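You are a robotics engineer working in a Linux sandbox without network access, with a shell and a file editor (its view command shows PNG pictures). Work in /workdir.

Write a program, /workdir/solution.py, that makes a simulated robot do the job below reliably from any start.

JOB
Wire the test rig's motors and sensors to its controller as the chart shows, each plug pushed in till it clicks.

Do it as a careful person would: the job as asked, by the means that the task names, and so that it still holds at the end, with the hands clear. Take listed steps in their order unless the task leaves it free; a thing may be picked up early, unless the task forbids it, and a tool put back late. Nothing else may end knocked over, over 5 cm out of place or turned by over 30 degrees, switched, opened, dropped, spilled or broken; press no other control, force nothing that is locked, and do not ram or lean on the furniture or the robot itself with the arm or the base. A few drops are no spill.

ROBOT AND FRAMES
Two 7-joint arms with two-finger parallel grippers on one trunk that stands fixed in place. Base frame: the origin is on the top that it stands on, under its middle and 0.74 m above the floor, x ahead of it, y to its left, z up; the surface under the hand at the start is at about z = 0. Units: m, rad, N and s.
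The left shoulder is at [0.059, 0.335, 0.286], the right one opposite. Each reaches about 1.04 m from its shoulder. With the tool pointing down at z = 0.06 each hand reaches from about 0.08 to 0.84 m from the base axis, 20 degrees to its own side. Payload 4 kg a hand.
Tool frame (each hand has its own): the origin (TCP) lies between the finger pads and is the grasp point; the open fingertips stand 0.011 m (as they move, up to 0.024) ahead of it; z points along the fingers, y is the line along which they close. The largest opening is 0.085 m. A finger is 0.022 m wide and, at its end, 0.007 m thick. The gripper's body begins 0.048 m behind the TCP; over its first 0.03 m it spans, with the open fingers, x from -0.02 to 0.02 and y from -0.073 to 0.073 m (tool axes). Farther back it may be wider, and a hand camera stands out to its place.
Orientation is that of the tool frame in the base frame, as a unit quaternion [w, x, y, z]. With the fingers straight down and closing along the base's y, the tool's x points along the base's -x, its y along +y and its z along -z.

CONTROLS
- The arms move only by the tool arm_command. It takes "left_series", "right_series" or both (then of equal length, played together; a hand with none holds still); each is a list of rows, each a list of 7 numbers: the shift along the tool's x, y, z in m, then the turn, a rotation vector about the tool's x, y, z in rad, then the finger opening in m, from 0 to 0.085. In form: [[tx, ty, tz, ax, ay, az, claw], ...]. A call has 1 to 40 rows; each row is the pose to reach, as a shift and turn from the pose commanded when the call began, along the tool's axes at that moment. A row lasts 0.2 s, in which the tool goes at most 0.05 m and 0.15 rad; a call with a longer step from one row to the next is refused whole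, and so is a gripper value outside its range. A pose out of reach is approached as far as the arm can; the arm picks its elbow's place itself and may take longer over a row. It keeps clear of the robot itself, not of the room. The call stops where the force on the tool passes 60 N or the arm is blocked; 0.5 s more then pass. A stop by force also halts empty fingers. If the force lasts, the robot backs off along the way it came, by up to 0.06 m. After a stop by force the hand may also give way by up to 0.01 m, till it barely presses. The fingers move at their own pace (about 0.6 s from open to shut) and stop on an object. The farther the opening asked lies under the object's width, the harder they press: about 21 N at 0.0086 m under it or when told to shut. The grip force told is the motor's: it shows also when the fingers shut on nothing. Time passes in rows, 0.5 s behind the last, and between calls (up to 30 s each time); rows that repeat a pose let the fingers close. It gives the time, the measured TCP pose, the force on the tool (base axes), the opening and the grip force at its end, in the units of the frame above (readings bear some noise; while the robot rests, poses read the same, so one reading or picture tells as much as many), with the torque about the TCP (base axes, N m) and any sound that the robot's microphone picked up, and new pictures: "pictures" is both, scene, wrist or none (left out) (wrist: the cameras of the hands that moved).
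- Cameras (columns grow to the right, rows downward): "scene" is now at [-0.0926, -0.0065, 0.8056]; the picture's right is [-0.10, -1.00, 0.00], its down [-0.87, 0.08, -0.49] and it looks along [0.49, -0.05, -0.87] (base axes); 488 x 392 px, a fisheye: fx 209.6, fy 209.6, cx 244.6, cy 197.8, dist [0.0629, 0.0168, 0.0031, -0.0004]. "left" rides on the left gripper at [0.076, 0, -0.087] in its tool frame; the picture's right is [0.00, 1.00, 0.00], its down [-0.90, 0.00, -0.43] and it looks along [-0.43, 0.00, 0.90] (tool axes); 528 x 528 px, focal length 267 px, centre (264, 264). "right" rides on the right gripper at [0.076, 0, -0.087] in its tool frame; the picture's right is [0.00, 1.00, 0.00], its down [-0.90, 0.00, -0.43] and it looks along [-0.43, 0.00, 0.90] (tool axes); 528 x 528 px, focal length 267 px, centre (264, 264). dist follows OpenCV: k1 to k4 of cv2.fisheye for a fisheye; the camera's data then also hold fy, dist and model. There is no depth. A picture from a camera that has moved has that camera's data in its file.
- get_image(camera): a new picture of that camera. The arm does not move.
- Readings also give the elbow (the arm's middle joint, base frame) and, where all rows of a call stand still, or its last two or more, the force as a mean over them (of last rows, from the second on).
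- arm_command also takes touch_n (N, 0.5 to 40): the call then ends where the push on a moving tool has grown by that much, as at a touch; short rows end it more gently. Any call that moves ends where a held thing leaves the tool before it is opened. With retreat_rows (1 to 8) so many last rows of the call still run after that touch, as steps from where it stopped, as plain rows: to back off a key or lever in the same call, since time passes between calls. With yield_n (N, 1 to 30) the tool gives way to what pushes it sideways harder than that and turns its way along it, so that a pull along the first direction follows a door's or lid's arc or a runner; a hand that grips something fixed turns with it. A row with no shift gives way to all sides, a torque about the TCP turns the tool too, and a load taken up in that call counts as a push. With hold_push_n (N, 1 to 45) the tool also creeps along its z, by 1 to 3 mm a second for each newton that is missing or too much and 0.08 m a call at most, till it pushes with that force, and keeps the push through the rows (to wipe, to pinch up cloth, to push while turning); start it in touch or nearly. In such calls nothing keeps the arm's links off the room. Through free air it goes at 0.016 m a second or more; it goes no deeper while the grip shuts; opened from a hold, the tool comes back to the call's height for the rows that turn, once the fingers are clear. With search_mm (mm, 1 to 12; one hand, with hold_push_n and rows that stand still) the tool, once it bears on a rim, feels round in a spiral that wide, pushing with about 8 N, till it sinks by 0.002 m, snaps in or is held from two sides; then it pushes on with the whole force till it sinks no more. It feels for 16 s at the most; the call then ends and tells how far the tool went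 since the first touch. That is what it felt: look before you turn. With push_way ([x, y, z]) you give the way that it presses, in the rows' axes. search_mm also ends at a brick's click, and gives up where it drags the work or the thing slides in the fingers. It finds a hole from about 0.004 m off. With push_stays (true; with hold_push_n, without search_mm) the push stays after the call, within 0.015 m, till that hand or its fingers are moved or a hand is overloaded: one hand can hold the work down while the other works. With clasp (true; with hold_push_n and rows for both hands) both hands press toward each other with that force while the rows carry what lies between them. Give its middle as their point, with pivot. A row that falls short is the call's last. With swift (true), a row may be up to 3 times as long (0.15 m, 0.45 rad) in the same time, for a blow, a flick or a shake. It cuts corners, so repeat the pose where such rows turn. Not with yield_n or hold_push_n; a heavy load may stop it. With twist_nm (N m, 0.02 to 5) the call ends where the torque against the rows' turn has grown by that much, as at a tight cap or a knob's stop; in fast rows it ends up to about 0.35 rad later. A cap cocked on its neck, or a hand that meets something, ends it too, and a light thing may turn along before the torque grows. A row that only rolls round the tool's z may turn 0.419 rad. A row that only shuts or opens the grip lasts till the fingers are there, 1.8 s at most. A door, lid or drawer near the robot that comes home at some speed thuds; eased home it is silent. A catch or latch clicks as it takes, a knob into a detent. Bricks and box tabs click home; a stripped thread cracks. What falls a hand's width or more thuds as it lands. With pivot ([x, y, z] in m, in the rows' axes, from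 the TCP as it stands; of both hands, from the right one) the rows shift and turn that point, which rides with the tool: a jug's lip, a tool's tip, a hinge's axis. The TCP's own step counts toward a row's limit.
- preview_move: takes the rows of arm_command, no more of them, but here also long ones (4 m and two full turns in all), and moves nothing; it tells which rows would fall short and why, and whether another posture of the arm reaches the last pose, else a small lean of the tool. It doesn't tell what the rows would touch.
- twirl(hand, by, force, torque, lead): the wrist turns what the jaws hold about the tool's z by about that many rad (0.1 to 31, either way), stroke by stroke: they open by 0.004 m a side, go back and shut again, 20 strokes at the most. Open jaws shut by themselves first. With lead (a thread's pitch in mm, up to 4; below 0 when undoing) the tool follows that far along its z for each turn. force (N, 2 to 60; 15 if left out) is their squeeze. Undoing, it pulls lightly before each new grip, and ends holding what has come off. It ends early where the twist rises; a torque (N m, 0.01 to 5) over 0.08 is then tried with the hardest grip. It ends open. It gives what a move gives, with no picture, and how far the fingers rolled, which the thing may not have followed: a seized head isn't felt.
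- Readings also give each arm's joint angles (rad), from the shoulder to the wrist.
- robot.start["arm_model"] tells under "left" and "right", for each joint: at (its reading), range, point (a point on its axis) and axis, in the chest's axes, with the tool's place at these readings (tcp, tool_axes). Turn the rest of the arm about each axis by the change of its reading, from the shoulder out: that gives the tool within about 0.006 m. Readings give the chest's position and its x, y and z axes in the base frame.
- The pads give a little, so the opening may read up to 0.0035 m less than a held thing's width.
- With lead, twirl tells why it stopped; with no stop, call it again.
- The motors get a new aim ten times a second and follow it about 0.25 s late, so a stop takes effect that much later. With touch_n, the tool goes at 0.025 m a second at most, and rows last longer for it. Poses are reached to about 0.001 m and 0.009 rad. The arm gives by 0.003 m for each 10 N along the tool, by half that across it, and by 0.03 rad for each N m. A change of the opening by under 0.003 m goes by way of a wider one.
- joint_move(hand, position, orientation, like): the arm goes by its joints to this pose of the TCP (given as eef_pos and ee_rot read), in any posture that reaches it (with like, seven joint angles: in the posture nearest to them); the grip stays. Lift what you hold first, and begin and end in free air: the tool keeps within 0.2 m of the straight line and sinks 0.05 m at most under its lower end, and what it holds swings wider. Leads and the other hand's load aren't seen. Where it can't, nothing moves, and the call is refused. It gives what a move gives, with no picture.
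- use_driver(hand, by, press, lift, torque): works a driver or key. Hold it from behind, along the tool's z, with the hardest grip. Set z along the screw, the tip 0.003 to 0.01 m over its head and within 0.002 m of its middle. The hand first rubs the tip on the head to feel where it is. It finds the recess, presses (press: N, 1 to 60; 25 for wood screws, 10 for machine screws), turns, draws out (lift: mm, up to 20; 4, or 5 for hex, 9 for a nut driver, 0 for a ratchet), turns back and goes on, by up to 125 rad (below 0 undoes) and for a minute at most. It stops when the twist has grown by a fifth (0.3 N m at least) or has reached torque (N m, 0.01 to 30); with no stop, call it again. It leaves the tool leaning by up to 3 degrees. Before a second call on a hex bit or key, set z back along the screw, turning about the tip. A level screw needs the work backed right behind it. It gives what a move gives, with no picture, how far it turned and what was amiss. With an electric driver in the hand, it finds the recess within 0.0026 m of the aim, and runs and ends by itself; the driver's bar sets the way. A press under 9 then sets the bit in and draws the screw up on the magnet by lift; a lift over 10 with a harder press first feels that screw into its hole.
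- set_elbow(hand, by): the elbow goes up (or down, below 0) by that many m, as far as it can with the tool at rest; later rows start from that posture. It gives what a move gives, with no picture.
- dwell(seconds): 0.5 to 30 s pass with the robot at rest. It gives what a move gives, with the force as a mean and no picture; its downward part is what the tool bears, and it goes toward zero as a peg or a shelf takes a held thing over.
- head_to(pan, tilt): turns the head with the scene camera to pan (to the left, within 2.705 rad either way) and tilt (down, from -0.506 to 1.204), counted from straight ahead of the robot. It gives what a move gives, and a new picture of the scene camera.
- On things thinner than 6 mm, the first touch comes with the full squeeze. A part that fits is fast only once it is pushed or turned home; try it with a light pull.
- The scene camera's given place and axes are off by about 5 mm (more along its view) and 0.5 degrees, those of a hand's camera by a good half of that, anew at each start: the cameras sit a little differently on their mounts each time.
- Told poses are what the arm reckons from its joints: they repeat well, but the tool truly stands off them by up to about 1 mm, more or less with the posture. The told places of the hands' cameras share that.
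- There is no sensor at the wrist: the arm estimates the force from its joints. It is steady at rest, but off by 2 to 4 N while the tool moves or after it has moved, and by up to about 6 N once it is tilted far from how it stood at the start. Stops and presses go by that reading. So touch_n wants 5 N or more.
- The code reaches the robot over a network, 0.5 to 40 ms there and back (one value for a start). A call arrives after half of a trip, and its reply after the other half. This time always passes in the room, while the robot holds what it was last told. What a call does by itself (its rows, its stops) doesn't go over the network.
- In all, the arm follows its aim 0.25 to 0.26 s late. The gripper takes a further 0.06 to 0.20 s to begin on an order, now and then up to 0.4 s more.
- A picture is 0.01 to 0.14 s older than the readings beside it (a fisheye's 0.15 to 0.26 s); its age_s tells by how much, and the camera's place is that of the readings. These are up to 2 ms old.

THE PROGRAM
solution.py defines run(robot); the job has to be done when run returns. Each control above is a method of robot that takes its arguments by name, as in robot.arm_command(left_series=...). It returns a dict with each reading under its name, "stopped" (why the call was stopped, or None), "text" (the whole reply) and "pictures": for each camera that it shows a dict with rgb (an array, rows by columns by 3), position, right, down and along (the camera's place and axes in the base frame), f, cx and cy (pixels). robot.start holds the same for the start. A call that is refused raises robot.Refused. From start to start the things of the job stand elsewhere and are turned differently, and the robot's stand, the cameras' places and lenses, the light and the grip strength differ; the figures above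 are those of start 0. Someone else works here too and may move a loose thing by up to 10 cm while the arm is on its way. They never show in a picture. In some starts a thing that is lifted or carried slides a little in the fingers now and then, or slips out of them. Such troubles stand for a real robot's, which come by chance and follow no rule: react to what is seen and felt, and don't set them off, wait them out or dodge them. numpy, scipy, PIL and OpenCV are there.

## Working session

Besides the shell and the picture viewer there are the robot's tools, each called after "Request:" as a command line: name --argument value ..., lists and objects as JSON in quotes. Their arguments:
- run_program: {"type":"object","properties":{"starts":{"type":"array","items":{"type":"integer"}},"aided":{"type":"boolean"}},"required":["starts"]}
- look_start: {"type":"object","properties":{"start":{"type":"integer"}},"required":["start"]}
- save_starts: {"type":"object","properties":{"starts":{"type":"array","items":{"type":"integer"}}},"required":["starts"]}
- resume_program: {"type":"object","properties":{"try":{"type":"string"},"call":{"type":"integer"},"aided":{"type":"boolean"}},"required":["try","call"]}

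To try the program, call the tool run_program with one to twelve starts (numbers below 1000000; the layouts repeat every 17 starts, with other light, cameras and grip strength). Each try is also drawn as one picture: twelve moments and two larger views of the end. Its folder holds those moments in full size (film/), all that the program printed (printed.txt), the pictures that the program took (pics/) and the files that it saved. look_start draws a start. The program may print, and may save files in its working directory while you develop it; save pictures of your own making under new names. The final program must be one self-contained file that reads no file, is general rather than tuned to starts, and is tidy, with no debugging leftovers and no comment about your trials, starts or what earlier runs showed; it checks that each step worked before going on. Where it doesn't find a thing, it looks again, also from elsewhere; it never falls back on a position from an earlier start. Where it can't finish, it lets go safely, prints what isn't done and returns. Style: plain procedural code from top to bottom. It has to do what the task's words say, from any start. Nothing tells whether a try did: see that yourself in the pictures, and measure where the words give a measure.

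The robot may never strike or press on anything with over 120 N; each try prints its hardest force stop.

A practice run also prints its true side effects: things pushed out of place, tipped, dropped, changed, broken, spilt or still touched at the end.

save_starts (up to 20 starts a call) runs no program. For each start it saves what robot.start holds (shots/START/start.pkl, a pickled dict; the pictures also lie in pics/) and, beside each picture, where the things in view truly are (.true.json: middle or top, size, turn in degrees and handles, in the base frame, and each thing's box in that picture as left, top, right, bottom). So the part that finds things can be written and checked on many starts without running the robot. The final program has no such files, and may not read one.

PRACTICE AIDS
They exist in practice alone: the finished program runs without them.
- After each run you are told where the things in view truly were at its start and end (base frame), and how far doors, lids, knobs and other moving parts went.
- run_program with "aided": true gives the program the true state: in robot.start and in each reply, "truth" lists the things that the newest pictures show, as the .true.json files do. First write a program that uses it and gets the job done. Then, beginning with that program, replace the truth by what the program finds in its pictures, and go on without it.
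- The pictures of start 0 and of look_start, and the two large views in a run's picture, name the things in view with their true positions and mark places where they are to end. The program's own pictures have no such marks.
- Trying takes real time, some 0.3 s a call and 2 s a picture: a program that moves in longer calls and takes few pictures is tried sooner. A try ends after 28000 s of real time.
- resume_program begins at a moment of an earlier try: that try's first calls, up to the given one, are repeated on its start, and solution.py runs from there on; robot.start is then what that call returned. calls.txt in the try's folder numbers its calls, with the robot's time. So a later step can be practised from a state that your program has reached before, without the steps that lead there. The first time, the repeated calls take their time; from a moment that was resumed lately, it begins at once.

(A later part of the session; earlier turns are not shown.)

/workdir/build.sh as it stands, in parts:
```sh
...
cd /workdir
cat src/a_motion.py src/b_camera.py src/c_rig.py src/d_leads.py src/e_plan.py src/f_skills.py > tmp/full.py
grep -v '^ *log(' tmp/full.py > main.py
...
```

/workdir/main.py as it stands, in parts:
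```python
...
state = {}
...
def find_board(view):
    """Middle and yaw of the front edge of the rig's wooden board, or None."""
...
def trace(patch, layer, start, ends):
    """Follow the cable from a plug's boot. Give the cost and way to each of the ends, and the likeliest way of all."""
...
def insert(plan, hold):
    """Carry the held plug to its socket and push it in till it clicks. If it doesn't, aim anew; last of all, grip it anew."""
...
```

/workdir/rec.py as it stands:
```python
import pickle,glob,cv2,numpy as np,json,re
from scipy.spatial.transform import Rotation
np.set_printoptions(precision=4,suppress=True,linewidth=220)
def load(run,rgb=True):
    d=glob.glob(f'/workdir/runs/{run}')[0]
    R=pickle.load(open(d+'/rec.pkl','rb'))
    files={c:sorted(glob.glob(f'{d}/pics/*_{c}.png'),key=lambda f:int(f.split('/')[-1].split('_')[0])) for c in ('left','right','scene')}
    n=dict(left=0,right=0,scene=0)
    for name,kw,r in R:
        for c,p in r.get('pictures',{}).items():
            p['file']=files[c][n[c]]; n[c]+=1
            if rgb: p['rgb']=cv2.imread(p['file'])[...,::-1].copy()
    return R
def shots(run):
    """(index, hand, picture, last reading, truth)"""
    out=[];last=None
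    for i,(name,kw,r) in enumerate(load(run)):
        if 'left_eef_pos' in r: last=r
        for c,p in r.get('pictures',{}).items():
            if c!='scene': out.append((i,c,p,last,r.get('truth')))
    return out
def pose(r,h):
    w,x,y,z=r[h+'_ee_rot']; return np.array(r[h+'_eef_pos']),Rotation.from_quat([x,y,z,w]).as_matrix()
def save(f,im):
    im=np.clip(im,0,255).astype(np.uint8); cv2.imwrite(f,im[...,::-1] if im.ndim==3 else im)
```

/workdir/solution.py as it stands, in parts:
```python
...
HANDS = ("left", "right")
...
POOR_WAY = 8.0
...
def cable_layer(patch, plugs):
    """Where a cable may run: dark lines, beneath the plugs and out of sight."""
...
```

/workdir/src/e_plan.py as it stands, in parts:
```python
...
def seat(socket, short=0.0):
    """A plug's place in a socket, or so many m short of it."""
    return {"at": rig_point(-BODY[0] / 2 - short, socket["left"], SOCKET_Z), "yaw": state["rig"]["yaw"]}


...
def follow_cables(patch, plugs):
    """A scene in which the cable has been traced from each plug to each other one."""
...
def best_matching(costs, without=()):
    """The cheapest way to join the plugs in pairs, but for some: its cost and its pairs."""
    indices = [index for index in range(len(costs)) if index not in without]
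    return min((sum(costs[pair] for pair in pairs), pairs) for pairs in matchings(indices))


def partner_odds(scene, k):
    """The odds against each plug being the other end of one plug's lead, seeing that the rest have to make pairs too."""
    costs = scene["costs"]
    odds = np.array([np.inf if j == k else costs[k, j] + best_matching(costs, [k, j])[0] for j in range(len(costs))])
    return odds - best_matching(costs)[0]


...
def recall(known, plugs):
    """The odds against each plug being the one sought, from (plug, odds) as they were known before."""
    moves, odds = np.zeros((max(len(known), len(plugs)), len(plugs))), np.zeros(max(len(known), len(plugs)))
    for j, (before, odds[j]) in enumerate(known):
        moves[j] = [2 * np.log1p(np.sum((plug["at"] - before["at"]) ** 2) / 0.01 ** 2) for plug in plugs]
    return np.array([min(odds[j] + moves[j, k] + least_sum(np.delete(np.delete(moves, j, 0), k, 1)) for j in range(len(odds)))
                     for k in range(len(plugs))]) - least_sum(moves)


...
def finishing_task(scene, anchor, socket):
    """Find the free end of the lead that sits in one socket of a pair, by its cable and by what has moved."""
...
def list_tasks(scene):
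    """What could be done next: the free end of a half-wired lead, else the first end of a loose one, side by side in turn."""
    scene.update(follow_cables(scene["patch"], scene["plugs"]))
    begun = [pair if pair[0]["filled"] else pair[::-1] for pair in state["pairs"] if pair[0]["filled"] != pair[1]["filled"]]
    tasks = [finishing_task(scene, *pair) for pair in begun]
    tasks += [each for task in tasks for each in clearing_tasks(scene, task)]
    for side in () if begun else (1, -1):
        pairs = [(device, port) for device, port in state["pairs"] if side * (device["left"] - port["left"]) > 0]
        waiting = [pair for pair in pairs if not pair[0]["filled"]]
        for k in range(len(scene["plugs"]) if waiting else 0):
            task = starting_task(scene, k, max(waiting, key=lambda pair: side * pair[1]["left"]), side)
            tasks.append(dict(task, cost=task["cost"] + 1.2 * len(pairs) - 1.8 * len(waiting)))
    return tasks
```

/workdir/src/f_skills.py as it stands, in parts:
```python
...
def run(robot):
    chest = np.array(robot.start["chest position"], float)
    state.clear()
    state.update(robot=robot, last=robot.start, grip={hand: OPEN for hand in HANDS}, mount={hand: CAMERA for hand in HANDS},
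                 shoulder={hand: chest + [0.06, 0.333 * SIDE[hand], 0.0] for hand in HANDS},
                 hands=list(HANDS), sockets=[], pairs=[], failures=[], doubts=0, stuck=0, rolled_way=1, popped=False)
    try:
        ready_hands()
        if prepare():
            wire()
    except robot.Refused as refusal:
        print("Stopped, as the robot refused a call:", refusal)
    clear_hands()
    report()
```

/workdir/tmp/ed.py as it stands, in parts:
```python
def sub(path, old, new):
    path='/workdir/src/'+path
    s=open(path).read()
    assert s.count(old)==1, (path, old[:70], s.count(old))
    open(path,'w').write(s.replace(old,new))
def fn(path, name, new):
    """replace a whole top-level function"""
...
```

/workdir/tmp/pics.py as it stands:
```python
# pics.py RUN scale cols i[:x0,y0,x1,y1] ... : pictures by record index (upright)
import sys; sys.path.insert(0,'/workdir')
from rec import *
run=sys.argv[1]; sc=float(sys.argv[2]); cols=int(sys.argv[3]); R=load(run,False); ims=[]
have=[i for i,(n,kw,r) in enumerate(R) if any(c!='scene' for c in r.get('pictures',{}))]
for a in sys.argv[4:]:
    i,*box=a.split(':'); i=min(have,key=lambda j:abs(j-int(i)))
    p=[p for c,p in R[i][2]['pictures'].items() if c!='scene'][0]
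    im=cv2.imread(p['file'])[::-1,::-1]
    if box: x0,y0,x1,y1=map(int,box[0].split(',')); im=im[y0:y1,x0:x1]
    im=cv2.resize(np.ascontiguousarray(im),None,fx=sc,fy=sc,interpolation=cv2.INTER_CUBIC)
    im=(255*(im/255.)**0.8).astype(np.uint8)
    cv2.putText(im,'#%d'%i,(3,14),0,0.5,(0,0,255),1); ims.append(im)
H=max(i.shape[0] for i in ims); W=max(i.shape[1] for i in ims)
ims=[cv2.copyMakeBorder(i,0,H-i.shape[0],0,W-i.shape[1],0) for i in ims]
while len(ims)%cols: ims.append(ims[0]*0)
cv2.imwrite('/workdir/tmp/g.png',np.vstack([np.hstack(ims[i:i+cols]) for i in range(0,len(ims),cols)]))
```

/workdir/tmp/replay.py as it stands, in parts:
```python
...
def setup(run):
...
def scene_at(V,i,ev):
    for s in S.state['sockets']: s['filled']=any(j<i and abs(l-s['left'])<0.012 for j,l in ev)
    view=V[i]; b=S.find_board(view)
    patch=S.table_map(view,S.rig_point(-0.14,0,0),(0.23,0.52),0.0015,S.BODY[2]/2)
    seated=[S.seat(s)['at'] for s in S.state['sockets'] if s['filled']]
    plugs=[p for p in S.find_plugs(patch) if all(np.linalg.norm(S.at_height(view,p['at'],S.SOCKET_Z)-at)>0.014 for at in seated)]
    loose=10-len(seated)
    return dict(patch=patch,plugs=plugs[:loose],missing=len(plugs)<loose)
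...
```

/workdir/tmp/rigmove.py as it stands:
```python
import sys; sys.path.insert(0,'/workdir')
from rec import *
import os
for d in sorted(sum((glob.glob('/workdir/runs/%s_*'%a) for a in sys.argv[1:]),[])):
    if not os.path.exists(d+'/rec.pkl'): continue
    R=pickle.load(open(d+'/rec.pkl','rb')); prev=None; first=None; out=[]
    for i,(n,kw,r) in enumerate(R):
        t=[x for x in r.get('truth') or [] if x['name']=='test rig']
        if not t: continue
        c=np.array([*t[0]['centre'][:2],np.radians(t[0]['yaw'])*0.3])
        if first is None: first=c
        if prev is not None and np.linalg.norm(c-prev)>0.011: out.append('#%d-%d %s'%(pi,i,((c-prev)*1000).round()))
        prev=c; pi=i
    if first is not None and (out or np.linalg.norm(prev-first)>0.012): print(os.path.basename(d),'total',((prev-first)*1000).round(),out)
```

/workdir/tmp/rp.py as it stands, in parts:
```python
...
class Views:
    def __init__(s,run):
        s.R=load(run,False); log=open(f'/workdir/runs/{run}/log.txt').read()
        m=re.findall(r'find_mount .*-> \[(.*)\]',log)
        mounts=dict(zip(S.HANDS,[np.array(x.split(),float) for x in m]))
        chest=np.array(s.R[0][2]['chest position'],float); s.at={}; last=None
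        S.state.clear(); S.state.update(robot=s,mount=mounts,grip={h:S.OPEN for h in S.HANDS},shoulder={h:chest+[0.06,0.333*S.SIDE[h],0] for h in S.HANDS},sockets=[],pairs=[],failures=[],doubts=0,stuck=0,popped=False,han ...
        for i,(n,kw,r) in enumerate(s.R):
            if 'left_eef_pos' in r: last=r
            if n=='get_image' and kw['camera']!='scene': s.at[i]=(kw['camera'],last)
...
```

```bash
cd /workdir && python3 tmp/verify.py 028; python3 tmp/rigmove.py 028; for r in runs/028_*; do echo -n "$r "; grep -E "CHECK|UNPLUG|NO PLAN|JAMMED|HOOKED|POSTURE|END False" $r/log.txt | grep -v "CHECK 0.0" | cut -c1-60 | tr '\n' ';' | sed 's/ t[0-9]*//g'; echo; done; grep -B6 -A6 "60 N\|passed" runs/028_start161/log.txt | cut -c1-250 | head -30
```

```text
028_start148 OK  depth -71.0 res -0.4..0.4
028_start149 OK  depth -70.4 res -1.4..0.7
028_start150 OK  depth -71.1 res -1.9..0.8
028_start151 OK  depth -71.2 res -0.8..0.4
028_start153 OK  depth -70.5 res -1.0..0.7
028_start155 OK  depth -70.6 res -0.8..0.7
028_start156 OK  depth -71.6 res -3.0..1.2
028_start157 OK  depth -70.6 res -1.1..0.8
028_start159 OK  depth -70.7 res -1.4..0.9
028_start160 OK  depth -70.7 res -0.8..0.7
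028_start161 OK  depth -71.3 res -1.2..0.7
028_start163 OK  depth -70.3 res -0.6..0.6
028_start148 total [12. -3. 10.] ['#32-33 [10. -4. 10.]']
028_start155 total [ 28.   1. -26.] ['#31-32 [ 21.   2. -26.]']
runs/028_start148 
runs/028_start149 
runs/028_start150 
runs/028_start151 
runs/028_start153 
runs/028_start155 
runs/028_start156 #330 CHECK 9.2338;#335 UNPLUG True 0.0151 [ 0.4 -0.8 -2.8];#703 HOOKED [0.292  0.2889 0.1275] [ 0.3 -2.1 -0. ] st;
runs/028_start157 #157 CHECK 0.1735;#222 HOOKED [0.265  0.0685 0.1271] [ 1.1  3.4 -0. ] sto;
runs/028_start159 
runs/028_start160 
runs/028_start161 
runs/028_start163 #264 HOOKED [ 0.334  -0.3583  0.1424] [ 0.9 -0.4 -0. ] ;
#288 t549 carry stopped [ 0.2352 -0.154   0.0856] 0.0000 [-0.4  0.5  0.9]
#296 t560 board [3.598  1.1704] -6.0361
#296 t560 survey 1 of 1
#296 t560 totals [] 1.2423 0.0000
#297 t560 PLAN shift left {at:[ 0.2406 -0.1632  0.0065] yaw:-1.6908 sure:0.9773} p 0.0800 r 0.0000 socket 0.0335 cost 1.0121 True {at:[ 0.2856 -0.1632  0.0065] yaw:-1.4107}
#299 t567 close look {at:[ 0.2352 -0.1627  0.0065] yaw:-1.7208 sure:0.9947} 0.4000
#302 arm_command stopped=stopped in row 1 (left hand): the force on the tool passed its limit at 60 N (the readings are from after the stop); the commanded pose is now the measured one | stopped in row 1 (left hand): the force on the tool passed its 
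#302 t571 gap 0.0260 tips 0.0062
#302 t571 righting 1 False
#308 t581 close look {at:[ 0.239  -0.16    0.0065] yaw:-1.7058 sure:0.9948} 0.4000
#311 t585 gap 0.0160 tips 0.0080
#320 t602 board [3.5999 1.1723] -6.5260
#320 t602 survey 1 of 1
```

```bash
cd /workdir && python3 tmp/lg.py 028_start156 0 1000 | cut -c1-260
```

```text
REFUSED joint_move it found no way there; nothing moved
#30 insert left [.32 -.209] -1.68 p .08 r .1 s -.201 c -.64 T | cl .284 | gap 0.0157 tips 0.0051 | gap 0.0157 | roll .18 | p2.43F | s-2.96 | ok
#56 shift right [.338 .191] 1.27 by:boot p .08 r . s -.067 c 1.17 T [.293 .191] 1.62 | tot [22.7 22.7] .72 -. | cl .357 | gap 0.0011 tips 0.0078
#68 shift right [.334 .194] 1.36 p . r -.33 s -.067 c 1.13 T [.289 .194] 1.67 | tot [26.6 26.6] .82 . | cl .286 | gap 0.0160 tips 0.0066
#82 insert right [.287 .191] 1.69 p .08 r . s -.067 c .4 T | tot [26.6 26.6] .82 -. | cl .4 | p-.97T | ok | CHECK .
#106 shift right [.341 .322] 1.37 p . r -.33 s .184 c 1.26 T [.296 .367] 1.56 | gap 0.0165 tips 0.0053 | *left the tool* | carry stopped [.287 .322 .054] . [-2.80 1.10 -.6]
#121 insert right [.287 .316] 1.48 p .08 r . s .184 c 1.74 T | p-.119T | ok
#143 shift left [.26 -.119] -1.27 p .08 r . s .065 c .74 F [.29 -.089] -1.16 | tot [.72 16.1] .91 -. | cl .241
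#157 shift left [.279 -.107] -1.03 p .08 r . s .065 c .52 F [.279 -.062] -1.26 | tot [.51 17.7] 1.16 -.
#174 shift left [.253 -.109] -1.33 p .08 r . s .065 c 1.02 F [.283 -.079] -1.21 | tot [.352 20.5] 1.02 . | cl .6
#188 shift left [.27 -.099] -1.12 p .08 r . s .065 c .51 F [.285 -.053] -1.18 | tot [.83 17.8] 1.29 -.
#202 shift left [.252 -.107] -1.31 p .08 r . s .065 c 1.03 F [.282 -.077] -1.20 | tot [.427 21.1] 1.10 . | cl .87
#227 shift left [.275 -.092] -1.06 p .08 r . s .065 c .52 F [.29 -.047] -1.14 | tot [1.29 21.8] 1.33 .
#242 shift left [.257 -.096] -1.21 p .08 r . s .065 c .81 F [.287 -.066] -1.20 | tot [.95 21.1] 1.40 . | cl .4
#258 insert left [.278 -.085] -.95 p .08 r . s .065 c . T | tot [1.34 18.1] 1.62 . | carry stopped [.321 .066 .093] .015 [.1 -6. -2.70]
#282 shift left [.278 -.079] -.09 p .08 r . s .065 c .84 F [.293 .101] .74 | tot [.133 12.4] 3.4 . | cl 1.39 | gap 0.0132 tips 0.0052 | righting 1 T | cl .4 | gap 0.0000 tips 0.0067
#308 insert left [.219 -.115] -1.65 p .08 r . s .065 c . T | tot [2.37 11.2] 3.5 .244 | p-1.13T | ok | CHECK 9.2 | *pop* | UNPLUG T .015 [.4 -.8 -2.80]
#346 insert left [.29 -.066] .136 p .08 r . s .065 c .241 T | tot [4.1 6.1] 12.0 . | cl .4 | gap 0.0132 tips 0.0054 | righting -1 T | cl .4 | gap 0.0064 tips 0.0052 | carry stopped [.25 -.07 .054] .006 [2.70 -3.9 -.7]
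#371 insert left [.288 -.059] .288 p .08 r . s .065 c .268 T | tot [4.9 6.4] 12.0 . | cl .4 | gap 0.0137 tips 0.0058 | righting 1 T | cl .4 | gap 0.0045 tips 0.0061 | *left the tool* | carry stopped [.246 -.067 .031] . [.6 -.8 -2.10]
#407 insert left [.293 -.051] .56 p .08 r . s .065 c . T | tot [6.4 7.0] 10.7 . | cl .25 | gap 0.0137 tips 0.0070 | righting -1 T | cl .4 | gap 0.0081 tips 0.0060 | *left the tool* | carry stopped [.296 .062 .054] . [-1.10 -.2 -3.]
#434 shift left [.308 -.004] .303 by:boot p .08 r . s .065 c .8 T [.308 .071] -.352 | tot [8.2 13.9] 12.0 -. | gap 0.0081 tips 0.0040 | carry stopped [.269 .034 .057] .008 [3.4 -5.7 -1.90]
#451 shift left [.298 .009] .51 by:boot p .08 r . s .065 c .84 T [.313 .054] -.52 | tot [9.9 19.4] 12.0 . | cl .161 | gap 0.0084 tips 0.0049 | carry stopped [.28 .041 .059] .008 [.8 -4.8 -1.80]
#466 shift left [.211 .133 .002] -1.30 by:cable turn:. p . r . s .065 c 1.65 T [.298 .102] -1.57 | tot [11.4 19.4] 12.0 . | gap 0.0028 tips 0.0005 | *out of reach*(row 3: joint 4 at its end (1 is at the shoulder); short by 0.008 m an | carry stopped [.209 .156
#484 shift left [.296 .013] .68 by:boot p .08 r . s .065 c 1.77 T [.311 .073] -.409 | tot [12.8 19.4] 12.0 . | cl .312 | gap 0.0084 tips 0.0046 | *pop* | empty -.201 T -. .
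#510 shift left [.256 -.066] .288 p .08 r . s -.201 c .392 F [.286 -.036] -.77 | tot [2.99 7.1] 5.0 . | tot [1.23 4.9] 3.1 .
#535 shift left [.287 -.091] .015 p .08 r . s -.201 c .402 T [.287 -.151] -1.13 | tot [0. 5.8] 12.0 . | tot [3.4 4.1] 2.89 .
#551 insert left [.286 -.147] -.53 p .08 r . s -.201 c . T | tot [0. 5.9] 12.0 . | tot [4.1 10.1] 3.0 . | p-.53T | ok | CHECK .
#572 insert left [.246 -.005] .045 p .08 r . s .065 c .4 T | tot [12.6 16.4] 12.0 . | cl .4 | fit -.4 -.08 3.3 | carry stopped [.321 .066 .095] .015 [.8 -7.4 -3.2]
#592 shift left [.246 -.006] -.136 p .08 r . s .065 c .83 T [.291 -.066] -1.30 | tot [12.7 19.5] 12.0 . | cl 1.40
#597 shift left [.246 -.006] -.121 by:boot p .08 r . s .065 c 1.03 T [.291 -.066] -1.21 | tot [12.7 16.6] 12.0 . | cl .4 | gap 0.0073 tips 0.0061 | carry stopped [.2 -.006 .035] .007 [2.40 -5.5 0.]
#613 shift left [.255 -.008] -.243 by:boot p .08 r . s .065 c 1.76 T [.3 .052] -.73 | tot [12.6 19.4] 12.0 . | cl .312 | gap 0.0081 tips 0.0047 | carry stopped [.208 -.004 .034] .008 [1.40 -4.8 -1.20]
#630 insert left [.258 -.008] -.316 p .08 r . s .065 c 1.89 T | tot [13.0 19.0] 12.0 . | cl .4 | gap 0.0196 tips 0.0049 | righting 1 F | cl .4 | gap 0.0185 tips 0.0081
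#666 insert left [.263 -.007] -.346 p .08 r . s .065 c 1.12 T | tot [13.0 19.5] 12.0 . | cl 1.12 | gap 0.0196 tips 0.0051 | righting -1 F | cl .4 | gap 0.0129 tips 0.0068 | unfit hold -.048 | carry stopped [.287 .048 .06] .013 [-1. -5.5 -.7]
#692 shift right [.215 .168 .002] -1.51 by:cable turn:3.1 p . r . s .065 c 2.58 T [.271 .119] -1.70 | tot [13.1 19.4] 12.0 . | gap 0.0031 tips 0.0005 | HOOKED [.292 .289 .128] [.3 -2.10 -0.] stopped in row 6 (right hand): the force on the tool changed by as mu
#709 shift left [.307 .098 .002] -1.07 by:cable turn:. p . r . s .065 c 1.15 T [.28 .093] -1.63 | tot [5.5 17.1] 12.0 -. | gap 0.0031 tips 0.0001
#729 insert left [.239 .065] -1.21 p .08 r . s .065 c . T | 6/7 | tot [11.7 19.3] 12.0 . | cl .53 | fit 1.00 .18 3.8 | touch T [-2.60 -1.10 -1.30] | felt 1.82 | p.58T | ok | CHECK .
#755 insert left [.183 .028] -1.99 p .08 r . s -.136 c 3.2 T | 5/6 | cl .4 | p-.66T | ok
#777 shift right [.293 .248] 1.31 by:boot p .08 r . s -.034 c 1.07 T [.263 .173] 1.54 | tot [16.4 22.7] .72 . | cl .54 | gap 0.0003 tips 0.0059
#790 insert right [.303 .246] 1.22 p . r . s -.034 c .66 T | tot [23.7 26.6] .86 . | cl 1.40
#796 insert right [.303 .246] 1.21 p . r . s -.034 c 1.46 T | tot [26.5 26.5] .91 . | cl 1.40
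#802 shift right [.303 .245] 1.22 by:boot p .08 r . s -.034 c 1.89 T [.273 .17] 1.48 | tot [26.6 26.6] .8 . | cl .375 | gap 0.0067 tips 0.0052 | carry stopped [.271 .141 .059] .003 [-.5 3. -1.30]
#817 insert right [.301 .234] 1.25 p .08 r -.1 s -.034 c 1.77 T | tot [22.4 26.5] .91 . | cl 1.08 | *left the tool* | gap 0.0028 tips 0.0169
#839 shift right [.305 .236] 1.21 by:boot p . r . s -.034 c 1.94 T [.26 .222] 1.58 | tot [26.7 26.7] .75 . | cl .4 | gap 0.0081 tips 0.0037
#854 insert right [.27 .228] 1.33 p .08 r . s -.034 c .312 T | tot [24.9 26.7] .8 . | cl .366 | fit 2.20 .04 4.0 | p.018T | ok | CHECK .
#875 shift right [.199 .256] 1.40 by:boot p .08 r . s .264 c 5.5 T [.154 .256] 1.65 | cl .227 | gap 0.0076 tips 0.0038
#891 insert right [.153 .256] 1.62 p .08 r .1 s .264 c 5.0 T | gap 0.0157 tips 0.0052 | p3.4F | s2.77 | p1.36F | s-.135 | ok
#916 insert left [.144 -.059] -1.71 p .08 r . s .032 c . T | tot [23.1 23.1] .5 . | p-1.26T | ok | CHECK .
#944 insert left [.247 -.167] -1.04 p .08 r . s -.266 c 8.6 T | p.024T | ok
#967 insert right [.196 .104] 1.56 p .08 r . s -.001 c . T | tot [] .61 . | p-.033T | ok
```

```bash
cd /workdir && python3 tmp/pics.py 028_start156 1.35 3 29:20,130,520,420 104:20,130,520,420 141:20,130,520,420 200:20,130,520,420 256:20,130,520,420 280:20,130,520,420 306:20,130,520,420 329:20,130,520,420 344:20,130,520,420 432:20,130,520,420 570:20,130,520,420 707:20,130,520,420
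```

```text
(no output)
```

View /workdir/tmp/g.png

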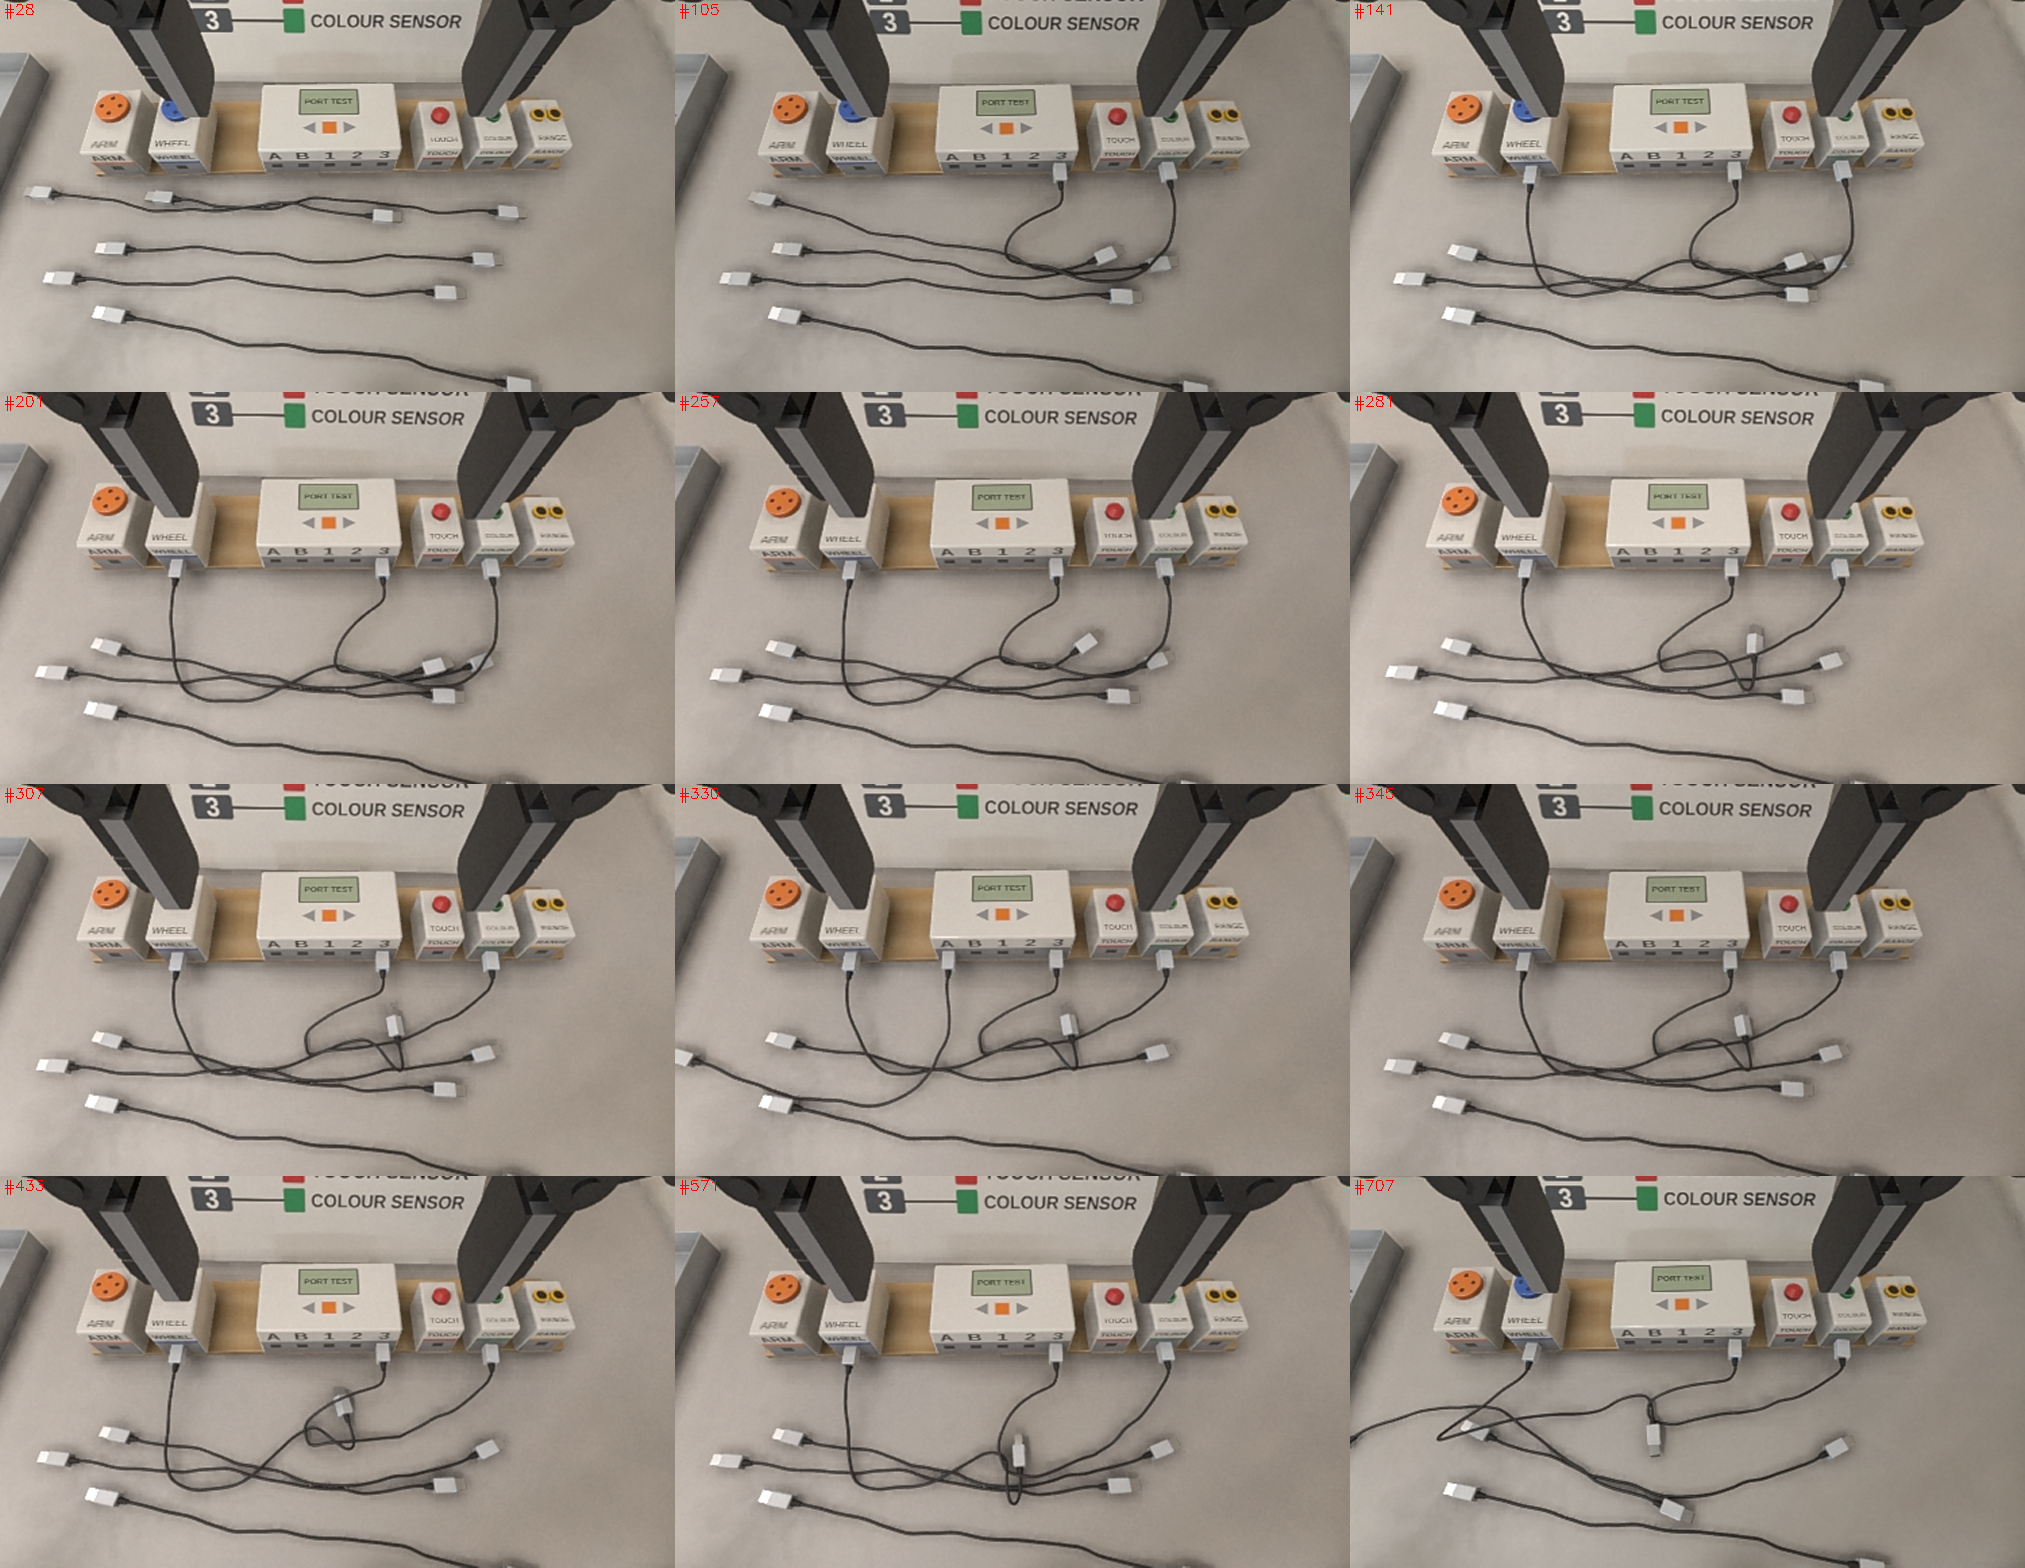

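```bash
cd /workdir/tmp && cat > lc.py <<'EOF'
# lc.py RUN... : cache cost matrices and true pairings of all overviews
from replay import *
import pickle, os
os.makedirs('lc', exist_ok=True)
for run in sys.argv[1:]:
    if os.path.exists(f'lc/{run}.pkl'): continue
    V, ov, ev = setup(run); S.log = lambda *a: None; out = []
    log = open(f'/workdir/runs/{run}/log.txt').read()
    plans = [int(x) for x in re.findall(r'#(\d+) t\d+ PLAN', log)]
    use = sorted({max(i for i in ov if i <= p) for p in plans if any(i <= p for i in ov)})
    for i in use:
        view = V[i]; T = view['truth'] or []; leads = []
        for t in T:
            if t['name'] == 'black lead': leads.append([])
            if t['name'] == 'lead plug': leads[-1].append(np.array(t['centre']))
        b = S.find_board(view)
        if b and np.linalg.norm((b['middle'] - S.state['rig']['middle'])[:2]) > 0.01: S.state['rig'] = b
        allp = [(n, p) for n, l in enumerate(leads) for p in l]
        ev2 = [(0, s['left']) for s in S.state['sockets'] if any(p[2] > 0.03 and np.linalg.norm(p - S.seat(s)['at']) < 0.015 for _, p in allp)]
        ev2 += [e for e in ev if e[0] < i] if 'pop' not in log else []
        sc = scene_at(V, i, ev2)
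        if len(sc['plugs']) < 3: continue
        sc.update(S.follow_cables(sc['patch'], sc['plugs']))
        def who(at):
            d, n = min((np.linalg.norm((p - at)[:2]), n) for n, p in allp); return n if d < 0.015 else -1
        begun = [pair if pair[0]["filled"] else pair[::-1] for pair in S.state["pairs"] if pair[0]["filled"] != pair[1]["filled"]]
        anch = [(who(S.seat(a)['at']), [c for c, _ in S.trace(sc['patch'], sc['layer'], S.seat(a), sc['plugs'])[0]]) for a, _ in begun]
        out.append(dict(i=i, plugs=sc['plugs'], costs=sc['costs'], missing=sc['missing'], who=[who(p['at']) for p in sc['plugs']], anch=anch))
    pickle.dump(out, open(f'lc/{run}.pkl', 'wb'))
EOF
export OMP_NUM_THREADS=1
(nohup python3 lc.py 028_start156 020_start51 021_start81 021_start85 026_start144 028_start153 028_start157 028_start149 024_start105 023_start90 020_start54 > lc_a.txt 2>&1 &)
nohup timeout 560 python3 lc.py 026_start139 021_start71 021_start84 021_start89 028_start160 028_start150 026_start141 026_start146 021_start88 021_start68 021_start72 > lc_b.txt 2>&1; ls lc; cat lc_a.txt lc_b.txt
```

```text
020_start51.pkl
021_start71.pkl
021_start81.pkl
021_start84.pkl
021_start85.pkl
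021_start89.pkl
026_start139.pkl
028_start156.pkl
028_start160.pkl
```

```bash
cd /workdir/tmp && export OMP_NUM_THREADS=1; (nohup python3 lc.py 028_start150 026_start141 026_start146 021_start88 021_start68 021_start72 > lc_b.txt 2>&1 &) ; cat > le.py <<'EOF'
import sys,glob,pickle; sys.path.insert(0,'/workdir')
import numpy as np, solution as S, functools
_m=S.matchings
@functools.lru_cache(None)
def mm(t): return _m(list(t))
S.matchings=lambda l: mm(tuple(l))
def moved(plugs,at): return np.array([2*np.log1p(np.sum((p['at']-at)**2)/0.01**2) for p in plugs])
def ev(B,verbose=False):
    st=dict(lead_ok=0,lead_unsure=0,lead_bad=0,end_ok=0,end_unsure=0,end_bad=0)
    for f in sorted(glob.glob('lc/*.pkl')):
        leads=[]
        for s in pickle.load(open(f,'rb')):
            plugs,c,who=s['plugs'],s['costs'].copy(),s['who']
            for a,b in leads:
                bonus=np.maximum(B-np.add.outer(moved(plugs,a),moved(plugs,b)),0); c-=np.maximum(bonus,bonus.T)
            sc=dict(costs=c)
            if not s['anch'] and not s['missing'] and len(plugs)%2==0:
                leads=[]
                for j,k in S.best_matching(c)[1]:
                    sure=np.sum(S.partner_odds(sc,j)<3)==1
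                    if sure: leads.append((plugs[j]['at'],plugs[k]['at']))
                    if -1 in (who[j],who[k]): continue
                    key='lead_unsure' if not sure else 'lead_ok' if who[j]==who[k] else 'lead_bad'; st[key]+=1
                    if verbose and key!='lead_ok': print(f,s['i'],key)
            elif len(s['anch'])==1 and not s['missing']:
                n,tr=s['anch'][0]
                if n<0 or n not in who: continue
                o=np.array([min(tr[k],8)+S.best_matching(c,[k])[0] for k in range(len(plugs))]); o-=o.min()
                key='end_unsure' if np.sum(o<3)>1 else 'end_ok' if who[o.argmin()]==n else 'end_bad'; st[key]+=1
                if verbose and key=='end_bad': print(f,s['i'],key,o.round(1),who,n)
    return st
for B in (0,4,6,8): print(B,ev(B,B==6))
EOF
sleep 200; python3 le.py
```

```text
0 {'lead_ok': 225, 'lead_unsure': 8, 'lead_bad': 4, 'end_ok': 95, 'end_unsure': 106, 'end_bad': 0}
4 {'lead_ok': 233, 'lead_unsure': 0, 'lead_bad': 4, 'end_ok': 152, 'end_unsure': 49, 'end_bad': 0}
lc/026_start139.pkl 261 lead_bad
lc/026_start139.pkl 307 lead_bad
lc/026_start139.pkl 329 lead_bad
lc/026_start139.pkl 345 lead_bad
6 {'lead_ok': 233, 'lead_unsure': 0, 'lead_bad': 4, 'end_ok': 164, 'end_unsure': 37, 'end_bad': 0}
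8 {'lead_ok': 233, 'lead_unsure': 0, 'lead_bad': 4, 'end_ok': 167, 'end_unsure': 34, 'end_bad': 0}
```

```bash
cd /workdir/tmp && cat > e30.py <<'EOF'
from ed import *
P, F = 'e_plan.py', 'f_skills.py'
fn(P, 'follow_cables', '''def move_odds(before, plugs):
    """The odds against each plug being one that was seen before, by how far it would have moved."""
    return np.array([2 * np.log1p(np.sum((plug["at"] - before["at"]) ** 2) / 0.01 ** 2) for plug in plugs])


def follow_cables(patch, plugs):
    """Trace the cable from each plug to each other one. Two plugs that lie as a lead's did before are likelier a pair."""
    layer = cable_layer(patch, plugs)
    traces = [trace(patch, layer, plug, plugs) for plug in plugs]
    costs = np.array([[min(cost, POOR_WAY) for cost, _ in each[0]] for each in traces])
    for first, second in state["leads"]:
        costs = costs - 2 * np.maximum(6 - np.add.outer(move_odds(first, plugs), move_odds(second, plugs)), 0)
    return {"patch": patch, "plugs": plugs, "layer": layer, "costs": (costs + costs.T) / 2,
            "traced": [each[0] for each in traces], "likeliest": [each[1] for each in traces]}
''')
sub(P, '''        moves[j] = [2 * np.log1p(np.sum((plug["at"] - before["at"]) ** 2) / 0.01 ** 2) for plug in plugs]
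''', '''        moves[j] = move_odds(before, plugs)
''')
sub(P, '''    tasks = [finishing_task(scene, *pair) for pair in begun]
''', '''    if not begun and not scene["missing"]:
        state["leads"] = [(scene["plugs"][j], scene["plugs"][k]) for j, k in best_matching(scene["costs"])[1]
                          if np.sum(partner_odds(scene, j) < 3) == 1]
    tasks = [finishing_task(scene, *pair) for pair in begun]
''')
sub(F, '''hands=list(HANDS), sockets=[], pairs=[], failures=[], doubts=0, stuck=0, rolled_way=1, popped=False)''',
 '''hands=list(HANDS), sockets=[], pairs=[], leads=[], failures=[], doubts=0, stuck=0, rolled_way=1, popped=False)''')
EOF
python3 e30.py; sed -i 's/pairs=\[\],failures/pairs=[],leads=[],failures/' rp.py; cd ..; ./build.sh; cd tmp; pkill -f lc.py; python3 replay.py 028_start156 0 260 | cut -c1-170; python3 - <<'EOF'
import sys; sys.path.insert(0,'/workdir')
import solution as S, numpy as np
S.state['leads']=[({'at':np.zeros(3)},{'at':np.ones(3)})]
S.cable_layer=lambda *a:None
print(S.follow_cables({},[]))
EOF
```

```text
26 insert left {at:[ 0.3202 -0.2089  0.0065] yaw:-1.6608 sure:0.9409} 0.08 0.1 s -0.200 c -0.63 True None t 5.8 2.4
28 insert left {at:[ 0.3199 -0.2089  0.0065] yaw:-1.6758 sure:0.9416} 0.08 0.1 s -0.200 c -0.63 True None t 5.6 2.1
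    totals [22.8768 22.8768] 0.7103 0.0000
54 shift right {at:[0.3376 0.1916 0.0065] yaw:1.2681 sure:0.9844 by:boot} 0.08 0.0 s -0.066 c 1.22 True {at:[0.2926 0.1916 0.0065] yaw:1.6319} t 5.2 0.6
    totals [26.7262 26.7262] 0.7980 0.0000
67 shift right {at:[0.334  0.1934 0.0065] yaw:1.3744 sure:0.9584} 0.0 -0.33 s -0.066 c 1.14 True {at:[0.289  0.1934 0.0065] yaw:1.6587} t 5.5 0.4
    totals [26.6851 26.6851] 0.7987 0.0000
81 insert right {at:[0.2875 0.191  0.0065] yaw:1.6908 sure:0.9307} 0.08 0.0 s -0.066 c 0.40 True None t 5.7 0.2
105 shift right {at:[0.3409 0.3224 0.0065] yaw:1.3744 sure:0.9679} 0.08 -0.33 s 0.185 c 1.21 True {at:[0.2959 0.3524 0.0065] yaw:1.5627} t 4.7 2.1
120 insert right {at:[0.2872 0.3155 0.0065] yaw:1.5094 sure:0.9176} 0.08 0.0 s 0.185 c 1.72 True None t 5.0 2.0
    totals [11.7253 22.4311] 0.8767 0.0000
141 insert left {at:[ 0.2602 -0.1192  0.0065] yaw:-1.2681 sure:0.9838} 0.08 0.0 s 0.066 c 0.30 True None t 5.7 0.1
    totals [15.0246 25.0306] 1.1315 0.0000
156 insert left {at:[ 0.2791 -0.1069  0.0065] yaw:-1.0567 sure:0.9662} 0.08 0.0 s 0.066 c 0.00 True None t 4.9 0.2
    totals [12.7527 28.4648] 1.0080 0.0000
173 insert left {at:[ 0.2533 -0.1093  0.0065] yaw:-1.3281 sure:0.9722} 0.08 0.0 s 0.066 c 0.60 True None t 5.2 0.2
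    totals [14.6596 26.6906] 1.3171 0.0000
187 insert left {at:[ 0.2704 -0.0988  0.0065] yaw:-1.1331 sure:0.9835} 0.08 0.0 s 0.066 c 0.01 True None t 5.0 0.1
    totals [13.2231 29.7655] 1.1931 0.0000
201 insert left {at:[ 0.2518 -0.1075  0.0065] yaw:-1.2981 sure:0.9816} 0.08 0.0 s 0.066 c 0.60 True None t 5.1 0.3
    totals [14.6712 28.0593] 1.3675 0.0000
225 insert left {at:[ 0.2749 -0.0919  0.0065] yaw:-1.0567 sure:0.9546} 0.08 0.0 s 0.066 c 0.00 True None t 5.5 0.1
    totals [16.3336 30.5391] 1.3531 0.0000
241 insert left {at:[ 0.2569 -0.0955  0.0065] yaw:-1.1931 sure:0.9790} 0.08 0.0 s 0.066 c 0.40 True None t 5.5 0.1
    totals [16.548  27.8465] 1.5990 0.0000
257 insert left {at:[ 0.2782 -0.0847  0.0065] yaw:-0.9517 sure:0.9715} 0.08 0.0 s 0.066 c 0.00 True None t 5.1 0.1
{'patch': {}, 'plugs': [], 'layer': None, 'costs': array([], shape=(0, 0), dtype=float64), 'traced': [], 'likeliest': []}
```

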